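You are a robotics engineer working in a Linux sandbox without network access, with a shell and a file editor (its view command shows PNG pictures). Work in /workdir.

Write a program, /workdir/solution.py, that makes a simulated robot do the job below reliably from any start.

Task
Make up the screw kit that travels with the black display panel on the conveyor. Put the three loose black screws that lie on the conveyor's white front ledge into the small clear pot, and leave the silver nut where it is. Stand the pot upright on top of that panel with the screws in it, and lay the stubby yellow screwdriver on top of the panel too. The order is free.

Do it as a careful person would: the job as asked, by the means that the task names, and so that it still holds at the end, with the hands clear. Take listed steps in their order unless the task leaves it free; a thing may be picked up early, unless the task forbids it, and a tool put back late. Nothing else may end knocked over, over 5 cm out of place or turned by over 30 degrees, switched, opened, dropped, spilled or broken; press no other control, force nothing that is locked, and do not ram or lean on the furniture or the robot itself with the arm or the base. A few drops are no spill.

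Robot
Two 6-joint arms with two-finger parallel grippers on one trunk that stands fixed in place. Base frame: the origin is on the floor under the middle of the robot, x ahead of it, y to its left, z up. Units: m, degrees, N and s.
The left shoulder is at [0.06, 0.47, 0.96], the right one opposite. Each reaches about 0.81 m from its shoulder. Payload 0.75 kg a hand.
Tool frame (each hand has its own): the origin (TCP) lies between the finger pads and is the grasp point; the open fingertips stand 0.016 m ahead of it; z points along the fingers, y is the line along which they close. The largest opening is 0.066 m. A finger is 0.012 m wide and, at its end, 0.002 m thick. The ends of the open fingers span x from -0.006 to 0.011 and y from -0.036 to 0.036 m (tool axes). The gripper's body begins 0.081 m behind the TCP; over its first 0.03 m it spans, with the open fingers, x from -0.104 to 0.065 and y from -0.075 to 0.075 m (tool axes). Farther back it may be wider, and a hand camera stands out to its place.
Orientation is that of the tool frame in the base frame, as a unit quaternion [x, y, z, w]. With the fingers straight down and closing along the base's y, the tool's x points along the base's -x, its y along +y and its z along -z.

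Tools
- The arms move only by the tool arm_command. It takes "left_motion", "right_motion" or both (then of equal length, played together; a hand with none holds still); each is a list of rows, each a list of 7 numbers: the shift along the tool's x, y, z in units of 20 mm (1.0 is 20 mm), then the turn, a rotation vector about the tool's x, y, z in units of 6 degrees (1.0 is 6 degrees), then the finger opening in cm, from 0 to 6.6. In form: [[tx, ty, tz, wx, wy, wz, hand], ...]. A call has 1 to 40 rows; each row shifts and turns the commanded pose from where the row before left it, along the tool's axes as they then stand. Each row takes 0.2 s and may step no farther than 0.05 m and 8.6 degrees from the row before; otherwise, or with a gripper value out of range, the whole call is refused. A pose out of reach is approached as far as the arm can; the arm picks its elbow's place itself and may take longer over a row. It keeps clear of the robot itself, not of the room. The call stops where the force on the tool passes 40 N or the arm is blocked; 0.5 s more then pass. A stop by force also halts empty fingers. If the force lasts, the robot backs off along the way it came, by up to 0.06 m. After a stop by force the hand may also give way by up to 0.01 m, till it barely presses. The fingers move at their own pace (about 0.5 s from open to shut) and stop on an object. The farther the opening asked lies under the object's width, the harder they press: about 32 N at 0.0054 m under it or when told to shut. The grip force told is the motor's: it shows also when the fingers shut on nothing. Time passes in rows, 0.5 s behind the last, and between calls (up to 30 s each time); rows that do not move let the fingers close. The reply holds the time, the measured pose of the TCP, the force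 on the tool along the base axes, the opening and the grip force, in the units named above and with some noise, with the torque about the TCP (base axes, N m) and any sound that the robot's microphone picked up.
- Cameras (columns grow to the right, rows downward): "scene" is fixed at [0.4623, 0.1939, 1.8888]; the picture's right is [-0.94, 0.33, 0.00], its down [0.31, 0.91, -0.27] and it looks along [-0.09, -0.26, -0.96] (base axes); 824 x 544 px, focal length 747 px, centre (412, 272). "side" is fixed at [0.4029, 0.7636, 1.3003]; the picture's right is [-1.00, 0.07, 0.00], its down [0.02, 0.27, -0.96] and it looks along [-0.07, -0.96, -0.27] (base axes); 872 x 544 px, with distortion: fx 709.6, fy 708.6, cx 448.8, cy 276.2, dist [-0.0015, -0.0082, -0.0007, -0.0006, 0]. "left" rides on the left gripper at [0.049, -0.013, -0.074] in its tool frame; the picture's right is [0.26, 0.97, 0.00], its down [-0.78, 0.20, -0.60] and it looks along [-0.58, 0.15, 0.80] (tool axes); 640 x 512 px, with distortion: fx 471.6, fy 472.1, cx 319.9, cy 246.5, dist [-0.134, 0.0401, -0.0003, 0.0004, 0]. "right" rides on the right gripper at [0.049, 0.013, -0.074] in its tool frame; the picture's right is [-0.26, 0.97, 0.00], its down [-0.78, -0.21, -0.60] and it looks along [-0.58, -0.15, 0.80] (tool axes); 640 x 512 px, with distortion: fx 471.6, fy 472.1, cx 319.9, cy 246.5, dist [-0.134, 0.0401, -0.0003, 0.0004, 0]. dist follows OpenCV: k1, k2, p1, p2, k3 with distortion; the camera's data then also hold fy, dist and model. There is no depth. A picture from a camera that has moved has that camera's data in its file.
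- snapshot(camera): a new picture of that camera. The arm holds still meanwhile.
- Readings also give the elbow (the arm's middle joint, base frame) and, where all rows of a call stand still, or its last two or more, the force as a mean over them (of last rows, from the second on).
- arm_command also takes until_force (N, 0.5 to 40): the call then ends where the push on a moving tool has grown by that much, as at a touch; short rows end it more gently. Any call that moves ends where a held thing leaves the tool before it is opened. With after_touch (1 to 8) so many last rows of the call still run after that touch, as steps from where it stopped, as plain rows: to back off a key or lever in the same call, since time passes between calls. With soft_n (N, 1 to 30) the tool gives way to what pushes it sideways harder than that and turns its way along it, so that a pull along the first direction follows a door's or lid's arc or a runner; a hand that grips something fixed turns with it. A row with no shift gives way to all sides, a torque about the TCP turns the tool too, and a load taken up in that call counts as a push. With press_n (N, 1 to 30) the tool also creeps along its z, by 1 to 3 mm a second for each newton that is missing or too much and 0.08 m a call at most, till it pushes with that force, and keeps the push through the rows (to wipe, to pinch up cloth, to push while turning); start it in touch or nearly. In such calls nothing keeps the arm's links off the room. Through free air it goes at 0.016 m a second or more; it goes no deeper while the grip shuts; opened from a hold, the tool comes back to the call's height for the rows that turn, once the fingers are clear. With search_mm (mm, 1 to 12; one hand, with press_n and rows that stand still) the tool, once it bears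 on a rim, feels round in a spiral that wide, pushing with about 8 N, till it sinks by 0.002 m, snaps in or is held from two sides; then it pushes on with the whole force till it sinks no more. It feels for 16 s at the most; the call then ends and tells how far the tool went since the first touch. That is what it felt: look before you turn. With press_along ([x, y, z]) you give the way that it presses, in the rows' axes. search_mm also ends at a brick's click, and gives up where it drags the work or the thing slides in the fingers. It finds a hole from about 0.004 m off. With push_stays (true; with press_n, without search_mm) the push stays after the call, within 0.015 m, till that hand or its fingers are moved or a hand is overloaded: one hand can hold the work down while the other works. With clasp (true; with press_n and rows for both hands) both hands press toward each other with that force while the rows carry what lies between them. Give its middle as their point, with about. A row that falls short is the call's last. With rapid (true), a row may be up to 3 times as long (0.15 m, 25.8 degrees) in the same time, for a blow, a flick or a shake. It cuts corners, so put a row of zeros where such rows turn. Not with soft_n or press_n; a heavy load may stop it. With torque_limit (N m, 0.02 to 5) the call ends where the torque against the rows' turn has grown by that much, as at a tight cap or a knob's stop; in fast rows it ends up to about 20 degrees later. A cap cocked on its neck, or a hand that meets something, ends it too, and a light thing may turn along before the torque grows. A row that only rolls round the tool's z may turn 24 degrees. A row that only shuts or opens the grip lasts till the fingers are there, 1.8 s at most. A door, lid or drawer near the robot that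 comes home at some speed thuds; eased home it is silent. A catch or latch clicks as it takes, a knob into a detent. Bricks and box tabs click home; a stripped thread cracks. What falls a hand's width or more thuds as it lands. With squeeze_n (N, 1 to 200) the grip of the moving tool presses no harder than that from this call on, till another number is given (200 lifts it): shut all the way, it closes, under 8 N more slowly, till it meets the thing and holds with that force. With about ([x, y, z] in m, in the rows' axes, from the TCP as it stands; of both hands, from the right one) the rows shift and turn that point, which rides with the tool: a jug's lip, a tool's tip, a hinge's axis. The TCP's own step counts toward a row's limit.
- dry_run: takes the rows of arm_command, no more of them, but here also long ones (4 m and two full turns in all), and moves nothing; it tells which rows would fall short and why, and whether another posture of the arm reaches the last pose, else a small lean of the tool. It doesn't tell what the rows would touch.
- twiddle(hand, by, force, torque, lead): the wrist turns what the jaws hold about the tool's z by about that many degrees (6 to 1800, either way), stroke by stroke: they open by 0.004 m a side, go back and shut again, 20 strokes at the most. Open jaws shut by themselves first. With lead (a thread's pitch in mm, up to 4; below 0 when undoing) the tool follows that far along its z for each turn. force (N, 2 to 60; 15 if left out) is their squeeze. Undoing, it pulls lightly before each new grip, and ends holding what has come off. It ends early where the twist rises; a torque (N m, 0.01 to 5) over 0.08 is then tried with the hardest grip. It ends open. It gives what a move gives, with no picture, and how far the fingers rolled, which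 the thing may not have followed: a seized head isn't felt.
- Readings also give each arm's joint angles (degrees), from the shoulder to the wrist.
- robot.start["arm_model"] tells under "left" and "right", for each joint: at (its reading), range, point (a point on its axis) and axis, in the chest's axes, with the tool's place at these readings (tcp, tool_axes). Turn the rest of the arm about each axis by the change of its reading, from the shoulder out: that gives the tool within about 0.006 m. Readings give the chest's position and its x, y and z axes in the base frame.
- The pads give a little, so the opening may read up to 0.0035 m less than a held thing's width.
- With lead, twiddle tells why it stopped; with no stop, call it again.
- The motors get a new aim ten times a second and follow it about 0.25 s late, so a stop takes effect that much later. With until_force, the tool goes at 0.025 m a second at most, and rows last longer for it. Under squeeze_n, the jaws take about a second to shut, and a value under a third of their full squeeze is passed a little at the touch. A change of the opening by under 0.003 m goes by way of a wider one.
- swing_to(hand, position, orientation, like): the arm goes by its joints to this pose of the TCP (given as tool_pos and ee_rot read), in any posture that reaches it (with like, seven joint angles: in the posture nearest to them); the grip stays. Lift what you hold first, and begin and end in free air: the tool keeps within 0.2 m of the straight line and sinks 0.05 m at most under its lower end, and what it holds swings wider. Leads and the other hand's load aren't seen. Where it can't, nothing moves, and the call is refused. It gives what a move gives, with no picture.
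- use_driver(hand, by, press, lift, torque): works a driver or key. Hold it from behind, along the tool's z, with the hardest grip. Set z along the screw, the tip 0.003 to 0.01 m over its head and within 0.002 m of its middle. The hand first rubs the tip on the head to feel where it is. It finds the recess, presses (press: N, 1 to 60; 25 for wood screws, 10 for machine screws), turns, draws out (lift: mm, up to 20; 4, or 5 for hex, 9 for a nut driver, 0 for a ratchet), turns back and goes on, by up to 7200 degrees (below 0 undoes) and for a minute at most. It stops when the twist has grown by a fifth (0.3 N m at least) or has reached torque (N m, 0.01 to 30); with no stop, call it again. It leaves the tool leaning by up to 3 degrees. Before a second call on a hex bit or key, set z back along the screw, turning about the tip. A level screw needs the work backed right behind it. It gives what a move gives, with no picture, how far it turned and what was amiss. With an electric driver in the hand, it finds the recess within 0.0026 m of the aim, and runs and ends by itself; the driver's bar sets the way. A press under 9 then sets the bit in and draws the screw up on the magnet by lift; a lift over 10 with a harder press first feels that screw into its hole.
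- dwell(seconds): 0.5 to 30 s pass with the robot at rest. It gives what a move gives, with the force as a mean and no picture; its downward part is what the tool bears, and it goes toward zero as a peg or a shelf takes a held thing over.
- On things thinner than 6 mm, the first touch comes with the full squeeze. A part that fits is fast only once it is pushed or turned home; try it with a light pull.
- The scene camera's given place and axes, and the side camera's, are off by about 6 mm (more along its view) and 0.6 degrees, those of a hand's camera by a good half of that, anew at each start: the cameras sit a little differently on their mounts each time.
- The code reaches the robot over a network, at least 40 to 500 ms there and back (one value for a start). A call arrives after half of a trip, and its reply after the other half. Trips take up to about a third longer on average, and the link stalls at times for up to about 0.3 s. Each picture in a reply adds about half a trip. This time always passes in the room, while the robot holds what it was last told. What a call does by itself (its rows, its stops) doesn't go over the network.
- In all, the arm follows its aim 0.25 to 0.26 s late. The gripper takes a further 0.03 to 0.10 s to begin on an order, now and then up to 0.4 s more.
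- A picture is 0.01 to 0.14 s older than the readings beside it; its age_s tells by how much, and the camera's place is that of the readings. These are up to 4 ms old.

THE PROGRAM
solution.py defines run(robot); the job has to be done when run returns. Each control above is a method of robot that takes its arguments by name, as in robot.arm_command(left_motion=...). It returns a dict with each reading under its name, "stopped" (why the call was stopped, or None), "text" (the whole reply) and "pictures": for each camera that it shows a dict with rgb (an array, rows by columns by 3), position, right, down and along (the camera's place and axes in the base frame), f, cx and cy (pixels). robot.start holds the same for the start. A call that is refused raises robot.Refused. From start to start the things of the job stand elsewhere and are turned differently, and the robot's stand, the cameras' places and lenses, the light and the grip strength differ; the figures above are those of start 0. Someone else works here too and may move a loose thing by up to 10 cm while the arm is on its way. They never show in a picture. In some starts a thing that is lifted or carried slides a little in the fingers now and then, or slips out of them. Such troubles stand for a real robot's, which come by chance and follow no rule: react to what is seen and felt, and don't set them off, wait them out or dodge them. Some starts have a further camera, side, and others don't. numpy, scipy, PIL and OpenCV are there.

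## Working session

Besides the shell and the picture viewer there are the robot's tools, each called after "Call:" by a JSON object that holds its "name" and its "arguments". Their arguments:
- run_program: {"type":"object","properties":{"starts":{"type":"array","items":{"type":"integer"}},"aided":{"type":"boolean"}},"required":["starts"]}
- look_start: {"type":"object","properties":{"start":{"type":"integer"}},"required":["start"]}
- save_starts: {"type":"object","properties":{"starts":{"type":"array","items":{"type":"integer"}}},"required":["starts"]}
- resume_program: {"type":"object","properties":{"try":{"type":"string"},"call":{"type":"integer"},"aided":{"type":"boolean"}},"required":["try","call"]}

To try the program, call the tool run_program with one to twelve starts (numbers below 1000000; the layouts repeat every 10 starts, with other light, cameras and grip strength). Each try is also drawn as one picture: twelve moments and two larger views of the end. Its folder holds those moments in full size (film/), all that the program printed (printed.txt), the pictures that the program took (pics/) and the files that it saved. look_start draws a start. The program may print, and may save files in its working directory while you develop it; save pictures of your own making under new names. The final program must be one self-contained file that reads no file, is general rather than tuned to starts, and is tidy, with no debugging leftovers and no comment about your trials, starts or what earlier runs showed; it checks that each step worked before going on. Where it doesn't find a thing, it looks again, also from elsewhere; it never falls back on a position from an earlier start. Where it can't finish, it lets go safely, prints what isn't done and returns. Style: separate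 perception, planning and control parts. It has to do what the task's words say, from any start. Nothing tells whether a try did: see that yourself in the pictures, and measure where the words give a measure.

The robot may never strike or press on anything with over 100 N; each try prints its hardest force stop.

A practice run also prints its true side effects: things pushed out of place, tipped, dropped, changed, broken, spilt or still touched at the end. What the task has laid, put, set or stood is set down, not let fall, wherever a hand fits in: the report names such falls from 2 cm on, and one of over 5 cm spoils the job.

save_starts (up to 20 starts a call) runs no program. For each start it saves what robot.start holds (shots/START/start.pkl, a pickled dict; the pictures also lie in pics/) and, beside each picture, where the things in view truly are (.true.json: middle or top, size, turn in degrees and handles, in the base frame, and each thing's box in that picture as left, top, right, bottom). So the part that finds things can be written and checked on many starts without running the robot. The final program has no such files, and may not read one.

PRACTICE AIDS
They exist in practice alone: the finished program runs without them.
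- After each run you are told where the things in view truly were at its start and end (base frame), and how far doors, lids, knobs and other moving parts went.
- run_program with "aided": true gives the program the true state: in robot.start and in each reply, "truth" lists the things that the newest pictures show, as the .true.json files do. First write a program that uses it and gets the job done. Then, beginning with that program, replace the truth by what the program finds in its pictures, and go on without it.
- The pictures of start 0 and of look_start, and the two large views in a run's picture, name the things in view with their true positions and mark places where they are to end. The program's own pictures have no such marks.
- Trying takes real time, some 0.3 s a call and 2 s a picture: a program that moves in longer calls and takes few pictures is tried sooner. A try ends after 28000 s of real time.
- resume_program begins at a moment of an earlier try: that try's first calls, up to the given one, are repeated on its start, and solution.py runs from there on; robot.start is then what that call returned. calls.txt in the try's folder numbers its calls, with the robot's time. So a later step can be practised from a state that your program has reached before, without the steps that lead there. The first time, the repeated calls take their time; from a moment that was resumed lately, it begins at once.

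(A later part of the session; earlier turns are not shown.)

Call:
{"name": "run_program", "arguments": {"starts": [138,160,161,162,163,164,165,166,167,168,169,158]}}

```text
start 138: the program ran to its end; ended at 269 s after 175 calls; force stops 0; side effects: none; picture: runs/026_start138/film.png
truly, at the start (base frame, m): black screw middle [0.323, -0.078, 0.903], turned -90.0 degrees; small pot middle [0.303, -0.029, 0.915], turned 135.0 degrees; black screw middle [0.323, 0.058, 0.903], turned -90.0 degrees; black screw middle [0.303, 0.132, 0.903], turned -90.0 degrees; display panel middle [0.512, 0.069, 1.011], turned -90.0 degrees; stubby screwdriver middle [0.294, 0.232, 0.916], turned 30.0 degrees; front panel screw middle [0.442, 0.024, 1.022], turned to 1440.0 degrees (shut 0.0, open 1440.0); conveyor roller middle [0.391, 0.154, 0.881], turned to 0.0 degrees (shut 0.0, open 360.0); conveyor roller middle [0.391, 0.205, 0.881], turned to 0.0 degrees (shut 0.0, open 360.0); conveyor roller middle [0.391, 0.103, 0.881], turned to 0.0 degrees (shut 0.0, open 360.0); conveyor roller middle [0.391, 0.256, 0.881], turned to 0.0 degrees (shut 0.0, open 360.0); conveyor roller middle [0.391, -0.1, 0.881], turned to 0.0 degrees (shut 0.0, open 360.0); conveyor roller middle [0.391, -0.049, 0.881], turned to 0.0 degrees (shut 0.0, open 360.0); conveyor roller middle [0.391, -0.151, 0.881], turned to 0.0 degrees (shut 0.0, open 360.0); conveyor roller middle [0.391, 0.052, 0.881], turned to 0.0 degrees (shut 0.0, open 360.0); conveyor roller middle [0.391, 0.306, 0.881], turned to 0.0 degrees (shut 0.0, open 360.0)
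truly, at the end (base frame, m): black screw middle [0.489, 0.144, 1.027], turned -51.0 degrees; small pot middle [0.491, 0.145, 1.035], turned 166.0 degrees; black screw middle [0.488, 0.145, 1.032], turned -116.0 degrees; black screw middle [0.492, 0.149, 1.032], turned -146.0 degrees; display panel middle [0.512, 0.069, 1.011], turned -90.0 degrees; stubby screwdriver middle [0.494, 0.236, 1.036], turned 15.0 degrees; steel nut middle [0.313, 0.37, 0.903], turned -90.0 degrees; conveyor roller middle [0.391, 0.459, 0.881], turned to 0.0 degrees (shut 0.0, open 360.0); conveyor roller middle [0.391, -0.456, 0.881], turned to -0.0 degrees (shut 0.0, open 360.0); conveyor roller middle [0.391, 0.51, 0.881], turned to 0.0 degrees (shut 0.0, open 360.0); conveyor roller middle [0.391, -0.506, 0.881], turned to -0.0 degrees (shut 0.0, open 360.0); conveyor roller middle [0.391, 0.408, 0.881], turned to 0.0 degrees (shut 0.0, open 360.0); conveyor roller middle [0.391, -0.405, 0.881], turned to 0.0 degrees (shut 0.0, open 360.0); conveyor roller middle [0.391, 0.56, 0.881], turned to 0.0 degrees (shut 0.0, open 360.0); conveyor roller middle [0.391, -0.557, 0.881], turned to -0.0 degrees (shut 0.0, open 360.0); conveyor roller middle [0.391, 0.357, 0.881], turned to 0.0 degrees (shut 0.0, open 360.0)
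truly, parts that move: front panel screw turns from 0 (shut) to 1440 (open) degrees: 1440 at the start, 1440 to 1440 on the way, 1440 at the end; conveyor roller turns from 0 (shut) to 360 (open) degrees: 0 at the start, 0 to 0 on the way, -0 at the end; conveyor roller turns from 0 (shut) to 360 (open) degrees: 0 at the start, 0 to 0 on the way, 0 at the end; conveyor roller turns from 0 (shut) to 360 (open) degrees: 0 at the start, 0 to 0 on the way, 0 at the end; conveyor roller turns from 0 (shut) to 360 (open) degrees: 0 at the start, 0 to 0 on the way, 0 at the end; conveyor roller turns from 0 (shut) to 360 (open) degrees: 0 at the start, 0 to 0 on the way, -0 at the end; conveyor roller turns from 0 (shut) to 360 (open) degrees: 0 at the start, 0 to 0 on the way, -0 at the end; conveyor roller turns from 0 (shut) to 360 (open) degrees: 0 at the start, 0 to 0 on the way, 0 at the end
Done: the pot with the screws and the screwdriver are on the panel

start 160: the program ran to its end; ended at 389 s after 219 calls; force stops 0; side effects: none; picture: runs/026_start160/film.png
truly, at the start (base frame, m): black screw middle [0.373, -0.178, 0.903], turned -90.0 degrees; small pot middle [0.349, -0.094, 0.915], turned -158.0 degrees; black screw middle [0.373, -0.042, 0.903], turned -90.0 degrees; black screw middle [0.353, 0.032, 0.903], turned -90.0 degrees; display panel middle [0.562, -0.031, 1.011], turned -90.0 degrees; stubby screwdriver middle [0.357, 0.163, 0.916], turned -148.0 degrees; front panel screw middle [0.492, -0.076, 1.022], turned to 1440.0 degrees (shut 0.0, open 1440.0); conveyor roller middle [0.441, -0.2, 0.881], turned to 0.0 degrees (shut 0.0, open 360.0); conveyor roller middle [0.441, -0.149, 0.881], turned to 0.0 degrees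 (shut 0.0, open 360.0); conveyor roller middle [0.441, -0.251, 0.881], turned to 0.0 degrees (shut 0.0, open 360.0); conveyor roller middle [0.441, -0.098, 0.881], turned to 0.0 degrees (shut 0.0, open 360.0); conveyor roller middle [0.441, 0.105, 0.881], turned to 0.0 degrees (shut 0.0, open 360.0); conveyor roller middle [0.441, 0.054, 0.881], turned to 0.0 degrees (shut 0.0, open 360.0); steel nut middle [0.363, 0.27, 0.903], turned -90.0 degrees; conveyor roller middle [0.441, 0.156, 0.881], turned to 0.0 degrees (shut 0.0, open 360.0); conveyor roller middle [0.441, -0.302, 0.881], turned to 0.0 degrees (shut 0.0, open 360.0)
truly, at the end (base frame, m): black screw middle [0.544, 0.053, 1.027], turned -34.0 degrees; small pot middle [0.546, 0.05, 1.035], turned -119.0 degrees; black screw middle [0.543, 0.052, 1.033], turned -157.0 degrees; black screw middle [0.549, 0.055, 1.031], turned -158.0 degrees; display panel middle [0.562, -0.031, 1.011], turned -90.0 degrees; stubby screwdriver middle [0.534, 0.135, 1.036], turned 171.0 degrees; conveyor roller middle [0.441, -0.454, 0.881], turned to 0.0 degrees (shut 0.0, open 360.0); conveyor roller middle [0.441, -0.505, 0.881], turned to 0.0 degrees (shut 0.0, open 360.0); conveyor roller middle [0.441, -0.403, 0.881], turned to 0.0 degrees (shut 0.0, open 360.0); conveyor roller middle [0.441, -0.352, 0.881], turned to 0.0 degrees (shut 0.0, open 360.0); steel nut middle [0.363, 0.27, 0.903], turned -90.0 degrees; conveyor roller middle [0.441, 0.613, 0.881], turned to 0.0 degrees (shut 0.0, open 360.0); conveyor roller middle [0.441, -0.302, 0.881], turned to 0.0 degrees (shut 0.0, open 360.0); conveyor roller middle [0.441, 0.308, 0.881], turned to 0.0 degrees (shut 0.0, open 360.0); conveyor roller middle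 [0.441, 0.664, 0.881], turned to 0.0 degrees (shut 0.0, open 360.0); start button middle [0.269, 0.76, 0.896], slid to -0.0 (shut 0.0, open 0.003)
truly, parts that move: front panel screw turns from 0 (shut) to 1440 (open) degrees: 1440 at the start, 1440 to 1440 on the way, 1440 at the end; conveyor roller turns from 0 (shut) to 360 (open) degrees: 0 at the start, -0.4 to 0 on the way, -0.4 at the end; conveyor roller turns from 0 (shut) to 360 (open) degrees: 0 at the start, -0.5 to 0 on the way, -0.4 at the end; conveyor roller turns from 0 (shut) to 360 (open) degrees: 0 at the start, 0 to 0 on the way, 0 at the end; conveyor roller turns from 0 (shut) to 360 (open) degrees: 0 at the start, -0.5 to 0 on the way, -0.4 at the end; conveyor roller turns from 0 (shut) to 360 (open) degrees: 0 at the start, -0.4 to 0 on the way, -0.4 at the end; conveyor roller turns from 0 (shut) to 360 (open) degrees: 0 at the start, -0.5 to 0 on the way, -0.4 at the end; conveyor roller turns from 0 (shut) to 360 (open) degrees: 0 at the start, 0 to 0 on the way, 0 at the end
Setback: the screwdriver is not seen where it was
Setback: the screwdriver is not seen where it was
Done: the pot with the screws and the screwdriver are on the panel

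start 161: the program ran to its end; ended at 455 s after 258 calls; force stops 0; side effects: none; picture: runs/026_start161/film.png
truly, at the start (base frame, m): black screw middle [0.323, -0.128, 0.903], turned -90.0 degrees; small pot middle [0.321, -0.043, 0.915], turned -31.0 degrees; black screw middle [0.323, 0.008, 0.903], turned -90.0 degrees; black screw middle [0.303, 0.082, 0.903], turned -90.0 degrees; display panel middle [0.512, 0.019, 1.011], turned -90.0 degrees; stubby screwdriver middle [0.31, 0.206, 0.916], turned 14.0 degrees; front panel screw middle [0.442, -0.026, 1.022], turned to 1440.0 degrees (shut 0.0, open 1440.0); conveyor roller middle [0.391, -0.099, 0.881], turned to 0.0 degrees (shut 0.0, open 360.0); conveyor roller middle [0.391, 0.104, 0.881], turned to 0.0 degrees (shut 0.0, open 360.0); conveyor roller middle [0.391, 0.155, 0.881], turned to 0.0 degrees (shut 0.0, open 360.0); conveyor roller middle [0.391, -0.048, 0.881], turned to 0.0 degrees (shut 0.0, open 360.0); conveyor roller middle [0.391, -0.15, 0.881], turned to 0.0 degrees (shut 0.0, open 360.0); conveyor roller middle [0.391, 0.053, 0.881], turned to 0.0 degrees (shut 0.0, open 360.0); conveyor roller middle [0.391, 0.206, 0.881], turned to 0.0 degrees (shut 0.0, open 360.0); conveyor roller middle [0.391, 0.002, 0.881], turned to 0.0 degrees (shut 0.0, open 360.0); conveyor roller middle [0.391, -0.201, 0.881], turned to 0.0 degrees (shut 0.0, open 360.0)
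truly, at the end (base frame, m): black screw middle [0.483, 0.095, 1.029], turned -66.0 degrees; small pot middle [0.486, 0.094, 1.035], turned 6.0 degrees; black screw middle [0.489, 0.1, 1.032], turned 141.0 degrees; black screw middle [0.488, 0.092, 1.027], turned 93.0 degrees; display panel middle [0.512, 0.019, 1.011], turned -90.0 degrees; stubby screwdriver middle [0.495, 0.178, 1.036], turned 2.0 degrees; conveyor roller middle [0.391, -0.455, 0.881], turned to 0.0 degrees (shut 0.0, open 360.0); steel nut middle [0.313, 0.32, 0.903], turned -90.0 degrees; conveyor roller middle [0.391, -0.506, 0.881], turned to -0.0 degrees (shut 0.0, open 360.0); conveyor roller middle [0.391, -0.404, 0.881], turned to 0.0 degrees (shut 0.0, open 360.0); conveyor roller middle [0.391, 0.409, 0.881], turned to 0.0 degrees (shut 0.0, open 360.0); conveyor roller middle [0.391, -0.556, 0.881], turned to -0.0 degrees (shut 0.0, open 360.0); conveyor roller middle [0.391, -0.353, 0.881], turned to 0.0 degrees (shut 0.0, open 360.0); conveyor roller middle [0.391, 0.358, 0.881], turned to 0.0 degrees (shut 0.0, open 360.0); conveyor roller middle [0.391, -0.607, 0.881], turned to -0.0 degrees (shut 0.0, open 360.0); conveyor roller middle [0.391, -0.302, 0.881], turned to 0.0 degrees (shut 0.0, open 360.0)
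truly, parts that move: front panel screw turns from 0 (shut) to 1440 (open) degrees: 1440 at the start, 1440 to 1440 on the way, 1440 at the end; conveyor roller turns from 0 (shut) to 360 (open) degrees: 0 at the start, -0.2 to 0.6 on the way, -0.2 at the end; conveyor roller turns from 0 (shut) to 360 (open) degrees: 0 at the start, -0.2 to 0.6 on the way, -0.2 at the end; conveyor roller turns from 0 (shut) to 360 (open) degrees: 0 at the start, 0 to 0.6 on the way, 0.6 at the end; conveyor roller turns from 0 (shut) to 360 (open) degrees: 0 at the start, -0.2 to 0.6 on the way, -0.2 at the end; conveyor roller turns from 0 (shut) to 360 (open) degrees: 0 at the start, 0 to 0.6 on the way, 0.6 at the end; conveyor roller turns from 0 (shut) to 360 (open) degrees: 0 at the start, -0.2 to 0.6 on the way, -0.2 at the end; conveyor roller turns from 0 (shut) to 360 (open) degrees: 0 at the start, 0 to 0 on the way, 0 at the end
Setback: the screwdriver is not held: the gap is 7 mm
Setback: the left arm was stopped in row 2 (left hand): the held thing left the tool; the commanded pose is now the measured one
Setback: the screw is not seen where it was
Setback: the screw is not seen where it was
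Setback: the screw is not seen where it was
Done: the pot with the screws and the screwdriver are on the panel

start 162: the program ran to its end; ended at 822 s after 419 calls; force stops 0; side effects: none; picture: runs/026_start162/film.png
truly, at the start (base frame, m): black screw middle [0.323, -0.078, 0.903], turned -90.0 degrees; small pot middle [0.332, -0.027, 0.915], turned -175.0 degrees; black screw middle [0.323, 0.058, 0.903], turned -90.0 degrees; black screw middle [0.303, 0.132, 0.903], turned -90.0 degrees; display panel middle [0.512, 0.069, 1.011], turned -90.0 degrees; stubby screwdriver middle [0.306, 0.263, 0.916], turned -148.0 degrees; front panel screw middle [0.442, 0.024, 1.022], turned to 1440.0 degrees (shut 0.0, open 1440.0); conveyor roller middle [0.391, -0.456, 0.881], turned to -0.0 degrees (shut 0.0, open 360.0); conveyor roller middle [0.391, -0.506, 0.881], turned to -0.0 degrees (shut 0.0, open 360.0); conveyor roller middle [0.391, -0.405, 0.881], turned to 0.0 degrees (shut 0.0, open 360.0); conveyor roller middle [0.391, -0.557, 0.881], turned to -0.0 degrees (shut 0.0, open 360.0); conveyor roller middle [0.391, 0.205, 0.881], turned to 0.0 degrees (shut 0.0, open 360.0); conveyor roller middle [0.391, 0.256, 0.881], turned to 0.0 degrees (shut 0.0, open 360.0); conveyor roller middle [0.391, 0.154, 0.881], turned to 0.0 degrees (shut 0.0, open 360.0); conveyor roller middle [0.391, -0.354, 0.881], turned to 0.0 degrees (shut 0.0, open 360.0); steel nut middle [0.313, 0.37, 0.903], turned -90.0 degrees
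truly, at the end (base frame, m): black screw middle [0.481, 0.129, 1.034], turned -73.0 degrees; small pot middle [0.48, 0.124, 1.035], turned -164.0 degrees; black screw middle [0.479, 0.122, 1.027], turned -71.0 degrees; black screw middle [0.484, 0.128, 1.029], turned -151.0 degrees; display panel middle [0.512, 0.069, 1.011], turned -90.0 degrees; stubby screwdriver middle [0.485, 0.223, 1.036], turned -165.0 degrees; steel nut middle [0.313, 0.37, 0.903], turned -90.0 degrees; conveyor roller middle [0.391, -0.456, 0.881], turned to -0.0 degrees (shut 0.0, open 360.0); conveyor roller middle [0.391, -0.506, 0.881], turned to -0.0 degrees (shut 0.0, open 360.0); conveyor roller middle [0.391, 0.459, 0.881], turned to 0.0 degrees (shut 0.0, open 360.0); conveyor roller middle [0.391, 0.51, 0.881], turned to 0.0 degrees (shut 0.0, open 360.0); conveyor roller middle [0.391, -0.405, 0.881], turned to 0.0 degrees (shut 0.0, open 360.0); conveyor roller middle [0.391, 0.408, 0.881], turned to 0.0 degrees (shut 0.0, open 360.0); conveyor roller middle [0.391, -0.557, 0.881], turned to -0.0 degrees (shut 0.0, open 360.0); conveyor roller middle [0.391, 0.56, 0.881], turned to 0.0 degrees (shut 0.0, open 360.0); conveyor roller middle [0.391, 0.357, 0.881], turned to 0.0 degrees (shut 0.0, open 360.0)
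truly, parts that move: front panel screw turns from 0 (shut) to 1440 (open) degrees: 1440 at the start, 1440 to 1440 on the way, 1440 at the end; conveyor roller turns from 0 (shut) to 360 (open) degrees: -0 at the start, -0 to -0 on the way, -0 at the end; conveyor roller turns from 0 (shut) to 360 (open) degrees: -0 at the start, -0 to -0 on the way, -0 at the end; conveyor roller turns from 0 (shut) to 360 (open) degrees: 0 at the start, 0 to 0 on the way, 0 at the end; conveyor roller turns from 0 (shut) to 360 (open) degrees: -0 at the start, -0 to -0 on the way, -0 at the end; conveyor roller turns from 0 (shut) to 360 (open) degrees: 0 at the start, -0.2 to 0 on the way, -0.2 at the end; conveyor roller turns from 0 (shut) to 360 (open) degrees: 0 at the start, 0 to 0 on the way, 0 at the end; conveyor roller turns from 0 (shut) to 360 (open) degrees: 0 at the start, -0.2 to 0 on the way, -0.2 at the end
Setback: the screw is not seen where it was
Setback: the screw is not seen where it was
Setback: the screw is not seen where it was
Setback: the screw is not seen where it was
Setback: the screw is not seen where it was
Setback: the screw is not seen where it was
Setback: the screw is not seen where it was
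Setback: the screw is not seen where it was
Setback: the screw is not seen where it was
Setback: the screw is not seen where it was
Setback: the screw is not seen where it was
Setback: the screw is not seen where it was
Setback: the screw is not seen where it was
Setback: the screw is not seen where it was
Done: the pot with the screws and the screwdriver are on the panel

start 163: the program ran to its end; ended at 276 s after 180 calls; force stops 0; side effects: none; picture: runs/026_start163/film.png
truly, at the start (base frame, m): black screw middle [0.323, -0.128, 0.903], turned -90.0 degrees; small pot middle [0.305, -0.071, 0.915], turned -46.0 degrees; black screw middle [0.323, 0.008, 0.903], turned -90.0 degrees; black screw middle [0.303, 0.082, 0.903], turned -90.0 degrees; display panel middle [0.512, 0.019, 1.011], turned -90.0 degrees; stubby screwdriver middle [0.314, 0.254, 0.916], turned -155.0 degrees; front panel screw middle [0.442, -0.026, 1.022], turned to 1440.0 degrees (shut 0.0, open 1440.0); conveyor roller middle [0.391, -0.099, 0.881], turned to 0.0 degrees (shut 0.0, open 360.0); conveyor roller middle [0.391, -0.15, 0.881], turned to 0.0 degrees (shut 0.0, open 360.0); conveyor roller middle [0.391, -0.048, 0.881], turned to 0.0 degrees (shut 0.0, open 360.0); conveyor roller middle [0.391, 0.104, 0.881], turned to 0.0 degrees (shut 0.0, open 360.0); conveyor roller middle [0.391, 0.155, 0.881], turned to 0.0 degrees (shut 0.0, open 360.0); conveyor roller middle [0.391, 0.053, 0.881], turned to 0.0 degrees (shut 0.0, open 360.0); conveyor roller middle [0.391, -0.201, 0.881], turned to 0.0 degrees (shut 0.0, open 360.0); conveyor roller middle [0.391, 0.206, 0.881], turned to 0.0 degrees (shut 0.0, open 360.0); conveyor roller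 middle [0.391, 0.002, 0.881], turned to 0.0 degrees (shut 0.0, open 360.0)
truly, at the end (base frame, m): black screw middle [0.497, 0.093, 1.027], turned 156.0 degrees; small pot middle [0.492, 0.095, 1.035], turned -18.0 degrees; black screw middle [0.489, 0.1, 1.031], turned 172.0 degrees; black screw middle [0.497, 0.1, 1.03], turned -106.0 degrees; display panel middle [0.512, 0.019, 1.011], turned -90.0 degrees; stubby screwdriver middle [0.491, 0.187, 1.036], turned 172.0 degrees; steel nut middle [0.313, 0.32, 0.903], turned -90.0 degrees; conveyor roller middle [0.391, -0.455, 0.881], turned to 0.0 degrees (shut 0.0, open 360.0); conveyor roller middle [0.391, -0.506, 0.881], turned to -0.0 degrees (shut 0.0, open 360.0); conveyor roller middle [0.391, -0.404, 0.881], turned to 0.0 degrees (shut 0.0, open 360.0); conveyor roller middle [0.391, -0.556, 0.881], turned to -0.0 degrees (shut 0.0, open 360.0); conveyor roller middle [0.391, -0.353, 0.881], turned to 0.0 degrees (shut 0.0, open 360.0); conveyor roller middle [0.391, -0.607, 0.881], turned to -0.0 degrees (shut 0.0, open 360.0); conveyor roller middle [0.391, -0.302, 0.881], turned to 0.0 degrees (shut 0.0, open 360.0); conveyor roller middle [0.391, 0.307, 0.881], turned to 0.0 degrees (shut 0.0, open 360.0); conveyor roller middle [0.391, -0.658, 0.881], turned to -0.0 degrees (shut 0.0, open 360.0)
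truly, parts that move: front panel screw turns from 0 (shut) to 1440 (open) degrees: 1440 at the start, 1440 to 1440 on the way, 1440 at the end; conveyor roller turns from 0 (shut) to 360 (open) degrees: 0 at the start, 0 to 0 on the way, 0 at the end; conveyor roller turns from 0 (shut) to 360 (open) degrees: 0 at the start, 0 to 0 on the way, 0 at the end; conveyor roller turns from 0 (shut) to 360 (open) degrees: 0 at the start, -0.1 to 0 on the way, -0.1 at the end; conveyor roller turns from 0 (shut) to 360 (open) degrees: 0 at the start, 0 to 0 on the way, 0 at the end; conveyor roller turns from 0 (shut) to 360 (open) degrees: 0 at the start, 0 to 0 on the way, 0 at the end; conveyor roller turns from 0 (shut) to 360 (open) degrees: 0 at the start, -0.1 to 0 on the way, -0.1 at the end; conveyor roller turns from 0 (shut) to 360 (open) degrees: 0 at the start, 0 to 0 on the way, 0 at the end
Done: the pot with the screws and the screwdriver are on the panel

start 164: the program ran to its end; ended at 355 s after 218 calls; force stops 0; side effects: none; picture: runs/026_start164/film.png
truly, at the start (base frame, m): black screw middle [0.323, -0.128, 0.903], turned -90.0 degrees; small pot middle [0.329, -0.034, 0.915], turned -95.0 degrees; black screw middle [0.323, 0.008, 0.903], turned -90.0 degrees; black screw middle [0.303, 0.082, 0.903], turned -90.0 degrees; display panel middle [0.512, 0.019, 1.011], turned -90.0 degrees; stubby screwdriver middle [0.305, 0.159, 0.916], turned 145.0 degrees; front panel screw middle [0.442, -0.026, 1.022], turned to 1440.0 degrees (shut 0.0, open 1440.0); conveyor roller middle [0.391, 0.104, 0.881], turned to 0.0 degrees (shut 0.0, open 360.0); conveyor roller middle [0.391, 0.053, 0.881], turned to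 0.0 degrees (shut 0.0, open 360.0); conveyor roller middle [0.391, 0.155, 0.881], turned to 0.0 degrees (shut 0.0, open 360.0); conveyor roller middle [0.391, -0.099, 0.881], turned to 0.0 degrees (shut 0.0, open 360.0); conveyor roller middle [0.391, -0.15, 0.881], turned to 0.0 degrees (shut 0.0, open 360.0); conveyor roller middle [0.391, -0.048, 0.881], turned to 0.0 degrees (shut 0.0, open 360.0); conveyor roller middle [0.391, 0.002, 0.881], turned to 0.0 degrees (shut 0.0, open 360.0); conveyor roller middle [0.391, 0.206, 0.881], turned to 0.0 degrees (shut 0.0, open 360.0); conveyor roller middle [0.391, -0.201, 0.881], turned to 0.0 degrees (shut 0.0, open 360.0)
truly, at the end (base frame, m): black screw middle [0.493, 0.125, 1.027], turned -59.0 degrees; small pot middle [0.496, 0.124, 1.035], turned -67.0 degrees; black screw middle [0.496, 0.121, 1.03], turned 17.0 degrees; black screw middle [0.498, 0.129, 1.031], turned -132.0 degrees; display panel middle [0.512, 0.019, 1.011], turned -90.0 degrees; stubby screwdriver middle [0.511, 0.188, 1.036], turned 170.0 degrees; steel nut middle [0.313, 0.32, 0.903], turned -90.0 degrees; conveyor roller middle [0.391, 0.46, 0.881], turned to 0.0 degrees (shut 0.0, open 360.0); conveyor roller middle [0.391, 0.51, 0.881], turned to 0.0 degrees (shut 0.0, open 360.0); conveyor roller middle [0.391, -0.455, 0.881], turned to 0.0 degrees (shut 0.0, open 360.0); conveyor roller middle [0.391, 0.409, 0.881], turned to 0.0 degrees (shut 0.0, open 360.0); conveyor roller middle [0.391, -0.506, 0.881], turned to -0.0 degrees (shut 0.0, open 360.0); conveyor roller middle [0.391, -0.404, 0.881], turned to 0.0 degrees (shut 0.0, open 360.0); conveyor roller middle [0.391, 0.561, 0.881], turned to 0.0 degrees (shut 0.0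, open 360.0); conveyor roller middle [0.391, -0.556, 0.881], turned to -0.0 degrees (shut 0.0, open 360.0); conveyor roller middle [0.391, 0.358, 0.881], turned to 0.0 degrees (shut 0.0, open 360.0)
truly, parts that move: front panel screw turns from 0 (shut) to 1440 (open) degrees: 1440 at the start, 1440 to 1440 on the way, 1440 at the end; conveyor roller turns from 0 (shut) to 360 (open) degrees: 0 at the start, 0 to 0.4 on the way, 0.4 at the end; conveyor roller turns from 0 (shut) to 360 (open) degrees: 0 at the start, 0 to 0.4 on the way, 0.4 at the end; conveyor roller turns from 0 (shut) to 360 (open) degrees: 0 at the start, 0 to 0.4 on the way, 0.4 at the end; conveyor roller turns from 0 (shut) to 360 (open) degrees: 0 at the start, 0 to 0.4 on the way, 0.4 at the end; conveyor roller turns from 0 (shut) to 360 (open) degrees: 0 at the start, 0 to 0.4 on the way, 0.4 at the end; conveyor roller turns from 0 (shut) to 360 (open) degrees: 0 at the start, 0 to 0.4 on the way, 0.4 at the end; conveyor roller turns from 0 (shut) to 360 (open) degrees: 0 at the start, 0 to 0.4 on the way, 0.4 at the end
Setback: the screwdriver is not held: the gap is 0 mm
Setback: the left arm was stopped in row 2 (left hand): the held thing left the tool; the commanded pose is now the measured one
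Done: the pot with the screws and the screwdriver are on the panel

start 165: the program ran to its end; ended at 321 s after 209 calls; force stops 0; side effects: none; picture: runs/026_start165/film.png
truly, at the start (base frame, m): black screw middle [0.373, -0.078, 0.903], turned -90.0 degrees; small pot middle [0.363, 0.006, 0.915], turned 40.0 degrees; black screw middle [0.373, 0.058, 0.903], turned -90.0 degrees; black screw middle [0.353, 0.132, 0.903], turned -90.0 degrees; display panel middle [0.562, 0.069, 1.011], turned -90.0 degrees; stubby screwdriver middle [0.339, 0.258, 0.916], turned -151.0 degrees; front panel screw middle [0.492, 0.024, 1.022], turned to 1440.0 degrees (shut 0.0, open 1440.0); conveyor roller middle [0.441, -0.456, 0.881], turned to -0.0 degrees (shut 0.0, open 360.0); conveyor roller middle [0.441, -0.506, 0.881], turned to -0.0 degrees (shut 0.0, open 360.0); conveyor roller middle [0.441, -0.405, 0.881], turned to 0.0 degrees (shut 0.0, open 360.0); conveyor roller middle [0.441, -0.557, 0.881], turned to -0.0 degrees (shut 0.0, open 360.0); conveyor roller middle [0.441, -0.354, 0.881], turned to 0.0 degrees (shut 0.0, open 360.0); conveyor roller middle [0.441, -0.608, 0.881], turned to -0.0 degrees (shut 0.0, open 360.0); conveyor roller middle [0.441, 0.154, 0.881], turned to 0.0 degrees (shut 0.0, open 360.0); conveyor roller middle [0.441, 0.103, 0.881], turned to 0.0 degrees (shut 0.0, open 360.0); conveyor roller middle [0.441, -0.303, 0.881], turned to 0.0 degrees (shut 0.0, open 360.0)
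truly, at the end (base frame, m): black screw middle [0.539, 0.136, 1.027], turned -41.0 degrees; small pot middle [0.542, 0.133, 1.035], turned 57.0 degrees; black screw middle [0.541, 0.136, 1.033], turned -161.0 degrees; black screw middle [0.546, 0.138, 1.031], turned -156.0 degrees; display panel middle [0.562, 0.069, 1.011], turned -90.0 degrees; stubby screwdriver middle [0.54, 0.23, 1.036], turned -165.0 degrees; steel nut middle [0.363, 0.37, 0.903], turned -90.0 degrees; conveyor roller middle [0.441, -0.456, 0.881], turned to -0.0 degrees (shut 0.0, open 360.0); conveyor roller middle [0.441, -0.506, 0.881], turned to -0.0 degrees (shut 0.0, open 360.0); conveyor roller middle [0.441, 0.459, 0.881], turned to 0.0 degrees (shut 0.0, open 360.0); conveyor roller middle [0.441, -0.405, 0.881], turned to 0.0 degrees (shut 0.0, open 360.0); conveyor roller middle [0.441, 0.51, 0.881], turned to 0.0 degrees (shut 0.0, open 360.0); conveyor roller middle [0.441, 0.408, 0.881], turned to 0.0 degrees (shut 0.0, open 360.0); conveyor roller middle [0.441, -0.557, 0.881], turned to -0.0 degrees (shut 0.0, open 360.0); conveyor roller middle [0.441, 0.56, 0.881], turned to 0.0 degrees (shut 0.0, open 360.0); conveyor roller middle [0.441, -0.354, 0.881], turned to 0.0 degrees (shut 0.0, open 360.0)
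truly, parts that move: front panel screw turns from 0 (shut) to 1440 (open) degrees: 1440 at the start, 1440 to 1440 on the way, 1440 at the end; conveyor roller turns from 0 (shut) to 360 (open) degrees: -0 at the start, -0 to -0 on the way, -0 at the end; conveyor roller turns from 0 (shut) to 360 (open) degrees: -0 at the start, -0 to -0 on the way, -0 at the end; conveyor roller turns from 0 (shut) to 360 (open) degrees: 0 at the start, 0 to 0 on the way, 0 at the end; conveyor roller turns from 0 (shut) to 360 (open) degrees: -0 at the start, -0 to -0 on the way, -0 at the end; conveyor roller turns from 0 (shut) to 360 (open) degrees: 0 at the start, 0 to 0 on the way, 0 at the end; conveyor roller turns from 0 (shut) to 360 (open) degrees: -0 at the start, -0 to -0 on the way, -0 at the end; conveyor roller turns from 0 (shut) to 360 (open) degrees: 0 at the start, -0.8 to 0 on the way, -0.7 at the end
Done: the pot with the screws and the screwdriver are on the panel

start 166: the program ran to its end; ended at 400 s after 233 calls; force stops 0; side effects: none; picture: runs/026_start166/film.png
truly, at the start (base frame, m): black screw middle [0.373, -0.178, 0.903], turned -90.0 degrees; small pot middle [0.374, -0.108, 0.915], turned -23.0 degrees; black screw middle [0.373, -0.042, 0.903], turned -90.0 degrees; black screw middle [0.353, 0.032, 0.903], turned -90.0 degrees; display panel middle [0.562, -0.031, 1.011], turned -90.0 degrees; stubby screwdriver middle [0.354, 0.101, 0.916], turned 138.0 degrees; front panel screw middle [0.492, -0.076, 1.022], turned to 1440.0 degrees (shut 0.0, open 1440.0); conveyor roller middle [0.441, -0.2, 0.881], turned to 0.0 degrees (shut 0.0, open 360.0); conveyor roller middle [0.441, -0.149, 0.881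], turned to 0.0 degrees (shut 0.0, open 360.0); steel nut middle [0.363, 0.27, 0.903], turned -90.0 degrees; conveyor roller middle [0.441, -0.251, 0.881], turned to 0.0 degrees (shut 0.0, open 360.0); conveyor roller middle [0.441, 0.105, 0.881], turned to 0.0 degrees (shut 0.0, open 360.0); conveyor roller middle [0.441, 0.054, 0.881], turned to 0.0 degrees (shut 0.0, open 360.0); conveyor roller middle [0.441, 0.156, 0.881], turned to 0.0 degrees (shut 0.0, open 360.0); conveyor roller middle [0.441, -0.098, 0.881], turned to 0.0 degrees (shut 0.0, open 360.0); conveyor roller middle [0.441, -0.302, 0.881], turned to 0.0 degrees (shut 0.0, open 360.0)
truly, at the end (base frame, m): black screw middle [0.54, 0.059, 1.028], turned -82.0 degrees; small pot middle [0.54, 0.053, 1.035], turned -4.0 degrees; black screw middle [0.538, 0.053, 1.03], turned -77.0 degrees; black screw middle [0.54, 0.048, 1.028], turned 88.0 degrees; display panel middle [0.562, -0.03, 1.011], turned -90.0 degrees; stubby screwdriver middle [0.609, 0.118, 1.036], turned 164.0 degrees; conveyor roller middle [0.441, 0.46, 0.881], turned to 0.0 degrees (shut 0.0, open 360.0); conveyor roller middle [0.441, -0.454, 0.881], turned to 0.0 degrees (shut 0.0, open 360.0); conveyor roller middle [0.441, 0.511, 0.881], turned to 0.0 degrees (shut 0.0, open 360.0); conveyor roller middle [0.441, -0.505, 0.881], turned to 0.0 degrees (shut 0.0, open 360.0); conveyor roller middle [0.441, 0.41, 0.881], turned to 0.0 degrees (shut 0.0, open 360.0); conveyor roller middle [0.441, -0.403, 0.881], turned to 0.0 degrees (shut 0.0, open 360.0); conveyor roller middle [0.441, -0.556, 0.881], turned to -0.0 degrees (shut 0.0, open 360.0); conveyor roller middle [0.441, 0.562, 0.881], turned to 0.0 degrees (shut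 0.0, open 360.0); steel nut middle [0.363, 0.27, 0.903], turned -90.0 degrees; conveyor roller middle [0.441, 0.359, 0.881], turned to 0.0 degrees (shut 0.0, open 360.0)
truly, parts that move: front panel screw turns from 0 (shut) to 1440 (open) degrees: 1440 at the start, 1440 to 1440 on the way, 1440 at the end; conveyor roller turns from 0 (shut) to 360 (open) degrees: 0 at the start, -4.1 to 0 on the way, -4.1 at the end; conveyor roller turns from 0 (shut) to 360 (open) degrees: 0 at the start, -4.1 to 0 on the way, -4.1 at the end; conveyor roller turns from 0 (shut) to 360 (open) degrees: 0 at the start, 0 to 0 on the way, 0 at the end; conveyor roller turns from 0 (shut) to 360 (open) degrees: 0 at the start, -4.2 to 0 on the way, -4.2 at the end; conveyor roller turns from 0 (shut) to 360 (open) degrees: 0 at the start, -4.2 to 0 on the way, -4.2 at the end; conveyor roller turns from 0 (shut) to 360 (open) degrees: 0 at the start, 0 to 0 on the way, 0 at the end; conveyor roller turns from 0 (shut) to 360 (open) degrees: 0 at the start, -4.2 to 0 on the way, -4.2 at the end
Done: the pot with the screws and the screwdriver are on the panel

start 167: the program ran to its end; ended at 312 s after 173 calls; force stops 0; side effects: none; picture: runs/026_start167/film.png
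truly, at the start (base frame, m): black screw middle [0.323, -0.128, 0.903], turned -90.0 degrees; small pot middle [0.301, -0.051, 0.915], turned 133.0 degrees; black screw middle [0.323, 0.008, 0.903], turned -90.0 degrees; black screw middle [0.303, 0.082, 0.903], turned -90.0 degrees; display panel middle [0.512, 0.019, 1.011], turned -90.0 degrees; stubby screwdriver middle [0.295, 0.247, 0.916], turned 48.0 degrees; conveyor roller middle [0.391, -0.455, 0.881], turned to 0.0 degrees (shut 0.0, open 360.0); conveyor roller middle [0.391, -0.506, 0.881], turned to -0.0 degrees (shut 0.0, open 360.0); front panel screw middle [0.442, -0.026, 1.022], turned to 1440.0 degrees (shut 0.0, open 1440.0); conveyor roller middle [0.391, -0.404, 0.881], turned to 0.0 degrees (shut 0.0, open 360.0); conveyor roller middle [0.391, -0.556, 0.881], turned to -0.0 degrees (shut 0.0, open 360.0); conveyor roller middle [0.391, -0.353, 0.881], turned to 0.0 degrees (shut 0.0, open 360.0); conveyor roller middle [0.391, -0.607, 0.881], turned to -0.0 degrees (shut 0.0, open 360.0); conveyor roller middle [0.391, 0.155, 0.881], turned to 0.0 degrees (shut 0.0, open 360.0); conveyor roller middle [0.391, 0.104, 0.881], turned to 0.0 degrees (shut 0.0, open 360.0); steel nut middle [0.313, 0.32, 0.903], turned -90.0 degrees
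truly, at the end (base frame, m): black screw middle [0.49, 0.075, 1.027], turned -47.0 degrees; small pot middle [0.49, 0.074, 1.035], turned -175.0 degrees; black screw middle [0.492, 0.071, 1.032], turned -36.0 degrees; black screw middle [0.489, 0.08, 1.03], turned -130.0 degrees; display panel middle [0.512, 0.016, 1.011], turned -90.0 degrees; stubby screwdriver middle [0.52, 0.151, 1.036], turned -12.0 degrees; steel nut middle [0.313, 0.32, 0.903], turned -90.0 degrees; conveyor roller middle [0.391, -0.455, 0.881], turned to 0.0 degrees (shut 0.0, open 360.0); conveyor roller middle [0.391, -0.506, 0.881], turned to -0.0 degrees (shut 0.0, open 360.0); conveyor roller middle [0.391, 0.46, 0.881], turned to 0.0 degrees (shut 0.0, open 360.0); conveyor roller middle [0.391, 0.51, 0.881], turned to 0.0 degrees (shut 0.0, open 360.0); conveyor roller middle [0.391, -0.404, 0.881], turned to 0.0 degrees (shut 0.0, open 360.0); conveyor roller middle [0.391, 0.409, 0.881], turned to 0.0 degrees (shut 0.0, open 360.0); conveyor roller middle [0.391, -0.556, 0.881], turned to -0.0 degrees (shut 0.0, open 360.0); conveyor roller middle [0.391, 0.561, 0.881], turned to 0.0 degrees (shut 0.0, open 360.0); conveyor roller middle [0.391, -0.353, 0.881], turned to 0.0 degrees (shut 0.0, open 360.0)
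truly, parts that move: conveyor roller turns from 0 (shut) to 360 (open) degrees: 0 at the start, 0 to 0 on the way, 0 at the end; conveyor roller turns from 0 (shut) to 360 (open) degrees: -0 at the start, -0 to -0 on the way, -0 at the end; front panel screw turns from 0 (shut) to 1440 (open) degrees: 1440 at the start, 1440 to 1440 on the way, 1440 at the end; conveyor roller turns from 0 (shut) to 360 (open) degrees: 0 at the start, 0 to 0 on the way, 0 at the end; conveyor roller turns from 0 (shut) to 360 (open) degrees: -0 at the start, -0 to -0 on the way, -0 at the end; conveyor roller turns from 0 (shut) to 360 (open) degrees: 0 at the start, 0 to 0 on the way, 0 at the end; conveyor roller turns from 0 (shut) to 360 (open) degrees: -0 at the start, -0 to -0 on the way, -0 at the end; conveyor roller turns from 0 (shut) to 360 (open) degrees: 0 at the start, 0 to 0 on the way, 0 at the end
Done: the pot with the screws and the screwdriver are on the panel

start 168: the program ran to its end; ended at 307 s after 186 calls; force stops 0; side effects: none; picture: runs/026_start168/film.png
truly, at the start (base frame, m): black screw middle [0.323, -0.078, 0.903], turned -90.0 degrees; small pot middle [0.303, -0.029, 0.915], turned 135.0 degrees; black screw middle [0.323, 0.058, 0.903], turned -90.0 degrees; black screw middle [0.303, 0.132, 0.903], turned -90.0 degrees; display panel middle [0.512, 0.069, 1.011], turned -90.0 degrees; stubby screwdriver middle [0.294, 0.232, 0.916], turned 30.0 degrees; front panel screw middle [0.442, 0.024, 1.022], turned to 1440.0 degrees (shut 0.0, open 1440.0); conveyor roller middle [0.391, -0.456, 0.881], turned to -0.0 degrees (shut 0.0, open 360.0); conveyor roller middle [0.391, -0.506, 0.881], turned to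 -0.0 degrees (shut 0.0, open 360.0); conveyor roller middle [0.391, -0.405, 0.881], turned to 0.0 degrees (shut 0.0, open 360.0); conveyor roller middle [0.391, -0.557, 0.881], turned to -0.0 degrees (shut 0.0, open 360.0); conveyor roller middle [0.391, -0.354, 0.881], turned to 0.0 degrees (shut 0.0, open 360.0); conveyor roller middle [0.391, -0.608, 0.881], turned to -0.0 degrees (shut 0.0, open 360.0); conveyor roller middle [0.391, 0.205, 0.881], turned to 0.0 degrees (shut 0.0, open 360.0); conveyor roller middle [0.391, 0.154, 0.881], turned to 0.0 degrees (shut 0.0, open 360.0); conveyor roller middle [0.391, 0.256, 0.881], turned to 0.0 degrees (shut 0.0, open 360.0)
truly, at the end (base frame, m): black screw middle [0.485, 0.15, 1.031], turned -65.0 degrees; small pot middle [0.488, 0.151, 1.035], turned 147.0 degrees; black screw middle [0.487, 0.157, 1.028], turned 113.0 degrees; black screw middle [0.488, 0.146, 1.028], turned 68.0 degrees; display panel middle [0.512, 0.069, 1.011], turned -90.0 degrees; stubby screwdriver middle [0.49, 0.234, 1.036], turned 16.0 degrees; steel nut middle [0.313, 0.37, 0.903], turned -90.0 degrees; conveyor roller middle [0.391, -0.456, 0.881], turned to -0.0 degrees (shut 0.0, open 360.0); conveyor roller middle [0.391, 0.459, 0.881], turned to 0.0 degrees (shut 0.0, open 360.0); conveyor roller middle [0.391, -0.506, 0.881], turned to -0.0 degrees (shut 0.0, open 360.0); conveyor roller middle [0.391, 0.51, 0.881], turned to 0.0 degrees (shut 0.0, open 360.0); conveyor roller middle [0.391, -0.405, 0.881], turned to 0.0 degrees (shut 0.0, open 360.0); conveyor roller middle [0.391, 0.408, 0.881], turned to 0.0 degrees (shut 0.0, open 360.0); conveyor roller middle [0.391, -0.557, 0.881], turned to -0.0 degrees (shut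 0.0, open 360.0); conveyor roller middle [0.391, -0.354, 0.881], turned to 0.0 degrees (shut 0.0, open 360.0); conveyor roller middle [0.391, 0.357, 0.881], turned to 0.0 degrees (shut 0.0, open 360.0)
truly, parts that move: front panel screw turns from 0 (shut) to 1440 (open) degrees: 1440 at the start, 1440 to 1440 on the way, 1440 at the end; conveyor roller turns from 0 (shut) to 360 (open) degrees: -0 at the start, -0 to -0 on the way, -0 at the end; conveyor roller turns from 0 (shut) to 360 (open) degrees: -0 at the start, -0 to -0 on the way, -0 at the end; conveyor roller turns from 0 (shut) to 360 (open) degrees: 0 at the start, 0 to 0 on the way, 0 at the end; conveyor roller turns from 0 (shut) to 360 (open) degrees: -0 at the start, -0 to -0 on the way, -0 at the end; conveyor roller turns from 0 (shut) to 360 (open) degrees: 0 at the start, 0 to 0 on the way, 0 at the end; conveyor roller turns from 0 (shut) to 360 (open) degrees: -0 at the start, -0 to -0 on the way, -0 at the end; conveyor roller turns from 0 (shut) to 360 (open) degrees: 0 at the start, 0 to 0 on the way, 0 at the end
Done: the pot with the screws and the screwdriver are on the panel

start 169: the program ran to its end; ended at 348 s after 230 calls; force stops 0; side effects: none; picture: runs/026_start169/film.png
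truly, at the start (base frame, m): black screw middle [0.323, -0.178, 0.903], turned -90.0 degrees; small pot middle [0.306, -0.095, 0.915], turned 26.0 degrees; black screw middle [0.323, -0.042, 0.903], turned -90.0 degrees; black screw middle [0.303, 0.032, 0.903], turned -90.0 degrees; display panel middle [0.512, -0.031, 1.011], turned -90.0 degrees; stubby screwdriver middle [0.283, 0.133, 0.916], turned -126.0 degrees; front panel screw middle [0.442, -0.076, 1.022], turned to 1440.0 degrees (shut 0.0, open 1440.0); conveyor roller middle [0.391, 0.46, 0.881], turned to 0.0 degrees (shut 0.0, open 360.0); conveyor roller middle [0.391, 0.511, 0.881], turned to 0.0 degrees (shut 0.0, open 360.0); conveyor roller middle [0.391, 0.41, 0.881], turned to 0.0 degrees (shut 0.0, open 360.0); conveyor roller middle [0.391, 0.562, 0.881], turned to 0.0 degrees (shut 0.0, open 360.0); conveyor roller middle [0.391, -0.098, 0.881], turned to 0.0 degrees (shut 0.0, open 360.0); conveyor roller middle [0.391, -0.149, 0.881], turned to 0.0 degrees (shut 0.0, open 360.0); conveyor roller middle [0.391, 0.359, 0.881], turned to 0.0 degrees (shut 0.0, open 360.0); conveyor roller middle [0.391, -0.048, 0.881], turned to 0.0 degrees (shut 0.0, open 360.0); conveyor roller middle [0.391, -0.2, 0.881], turned to 0.0 degrees (shut 0.0, open 360.0)
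truly, at the end (base frame, m): black screw middle [0.488, 0.038, 1.027], turned -70.0 degrees; small pot middle [0.485, 0.042, 1.035], turned 43.0 degrees; black screw middle [0.491, 0.046, 1.03], turned -150.0 degrees; black screw middle [0.483, 0.043, 1.03], turned -140.0 degrees; display panel middle [0.511, -0.034, 1.011], turned -90.0 degrees; stubby screwdriver middle [0.495, 0.129, 1.036], turned 176.0 degrees; conveyor roller middle [0.391, -0.454, 0.881], turned to 0.0 degrees (shut 0.0, open 360.0); conveyor roller middle [0.391, -0.505, 0.881], turned to 0.0 degrees (shut 0.0, open 360.0); conveyor roller middle [0.391, 0.46, 0.881], turned to 0.0 degrees (shut 0.0, open 360.0); conveyor roller middle [0.391, 0.511, 0.881], turned to 0.0 degrees (shut 0.0, open 360.0); conveyor roller middle [0.391, -0.403, 0.881], turned to 0.0 degrees (shut 0.0, open 360.0); conveyor roller middle [0.391, 0.41, 0.881], turned to 0.0 degrees (shut 0.0, open 360.0); conveyor roller middle [0.391, -0.556, 0.881], turned to -0.0 degrees (shut 0.0, open 360.0); conveyor roller middle [0.391, 0.562, 0.881], turned to 0.0 degrees (shut 0.0, open 360.0); conveyor roller middle [0.391, -0.352, 0.881], turned to 0.0 degrees (shut 0.0, open 360.0); conveyor roller middle [0.391, 0.359, 0.881], turned to 0.0 degrees (shut 0.0, open 360.0)
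truly, parts that move: front panel screw turns from 0 (shut) to 1440 (open) degrees: 1440 at the start, 1440 to 1440 on the way, 1440 at the end; conveyor roller turns from 0 (shut) to 360 (open) degrees: 0 at the start, 0 to 0 on the way, 0 at the end; conveyor roller turns from 0 (shut) to 360 (open) degrees: 0 at the start, 0 to 0 on the way, 0 at the end; conveyor roller turns from 0 (shut) to 360 (open) degrees: 0 at the start, 0 to 0 on the way, 0 at the end; conveyor roller turns from 0 (shut) to 360 (open) degrees: 0 at the start, 0 to 0 on the way, 0 at the end; conveyor roller turns from 0 (shut) to 360 (open) degrees: 0 at the start, 0 to 5.7 on the way, 5.7 at the end; conveyor roller turns from 0 (shut) to 360 (open) degrees: 0 at the start, 0 to 0 on the way, 0 at the end; conveyor roller turns from 0 (shut) to 360 (open) degrees: 0 at the start, 0 to 0 on the way, 0 at the end
Setback: the right arm was stopped in row 6 (right hand): the held thing left the tool; the commanded pose is now the measured one
Done: the pot with the screws and the screwdriver are on the panel

start 158: the program ran to its end; ended at 343 s after 201 calls; force stops 0; side effects: none; picture: runs/026_start158/film.png
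truly, at the start (base frame, m): black screw middle [0.323, -0.078, 0.903], turned -90.0 degrees; small pot middle [0.303, -0.029, 0.915], turned 135.0 degrees; black screw middle [0.323, 0.058, 0.903], turned -90.0 degrees; black screw middle [0.303, 0.132, 0.903], turned -90.0 degrees; display panel middle [0.512, 0.069, 1.011], turned -90.0 degrees; stubby screwdriver middle [0.294, 0.232, 0.916], turned 30.0 degrees; front panel screw middle [0.442, 0.024, 1.022], turned to 1440.0 degrees (shut 0.0, open 1440.0); conveyor roller middle [0.391, -0.456, 0.881], turned to -0.0 degrees (shut 0.0, open 360.0); conveyor roller middle [0.391, -0.506, 0.881], turned to -0.0 degrees (shut 0.0, open 360.0); conveyor roller middle [0.391, -0.405, 0.881], turned to 0.0 degrees (shut 0.0, open 360.0); conveyor roller middle [0.391, -0.557, 0.881], turned to -0.0 degrees (shut 0.0, open 360.0); conveyor roller middle [0.391, -0.354, 0.881], turned to 0.0 degrees (shut 0.0, open 360.0); conveyor roller middle [0.391, 0.103, 0.881], turned to 0.0 degrees (shut 0.0, open 360.0); conveyor roller middle [0.391, 0.154, 0.881], turned to 0.0 degrees (shut 0.0, open 360.0); conveyor roller middle [0.391, -0.608, 0.881], turned to -0.0 degrees (shut 0.0, open 360.0); conveyor roller middle [0.391, 0.052, 0.881], turned to 0.0 degrees (shut 0.0, open 360.0)
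truly, at the end (base frame, m): black screw middle [0.487, 0.15, 1.027], turned -43.0 degrees; small pot middle [0.49, 0.149, 1.035], turned 173.0 degrees; black screw middle [0.495, 0.149, 1.032], turned -38.0 degrees; black screw middle [0.489, 0.146, 1.031], turned 87.0 degrees; display panel middle [0.512, 0.069, 1.011], turned -90.0 degrees; stubby screwdriver middle [0.491, 0.232, 1.036], turned 13.0 degrees; steel nut middle [0.313, 0.37, 0.903], turned -90.0 degrees; conveyor roller middle [0.391, 0.459, 0.881], turned to 0.0 degrees (shut 0.0, open 360.0); conveyor roller middle [0.391, -0.456, 0.881], turned to -0.0 degrees (shut 0.0, open 360.0); conveyor roller middle [0.391, -0.506, 0.881], turned to -0.0 degrees (shut 0.0, open 360.0); conveyor roller middle [0.391, -0.405, 0.881], turned to 0.0 degrees (shut 0.0, open 360.0); conveyor roller middle [0.391, 0.408, 0.881], turned to 0.0 degrees (shut 0.0, open 360.0); conveyor roller middle [0.391, -0.354, 0.881], turned to 0.0 degrees (shut 0.0, open 360.0); conveyor roller middle [0.391, 0.357, 0.881], turned to 0.0 degrees (shut 0.0, open 360.0); conveyor roller middle [0.391, -0.303, 0.881], turned to 0.0 degrees (shut 0.0, open 360.0); conveyor roller middle [0.391, 0.306, 0.881], turned to 0.0 degrees (shut 0.0, open 360.0)
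truly, parts that move: front panel screw turns from 0 (shut) to 1440 (open) degrees: 1440 at the start, 1440 to 1440 on the way, 1440 at the end; conveyor roller turns from 0 (shut) to 360 (open) degrees: -0 at the start, -0 to -0 on the way, -0 at the end; conveyor roller turns from 0 (shut) to 360 (open) degrees: -0 at the start, -0 to -0 on the way, -0 at the end; conveyor roller turns from 0 (shut) to 360 (open) degrees: 0 at the start, 0 to 0 on the way, 0 at the end; conveyor roller turns from 0 (shut) to 360 (open) degrees: -0 at the start, -0 to -0 on the way, -0 at the end; conveyor roller turns from 0 (shut) to 360 (open) degrees: 0 at the start, 0 to 0 on the way, 0 at the end; conveyor roller turns from 0 (shut) to 360 (open) degrees: 0 at the start, 0 to 0 on the way, -0 at the end; conveyor roller turns from 0 (shut) to 360 (open) degrees: 0 at the start, 0 to 0 on the way, -0 at the end
Setback: the screwdriver is not seen where it was
Done: the pot with the screws and the screwdriver are on the panel
```

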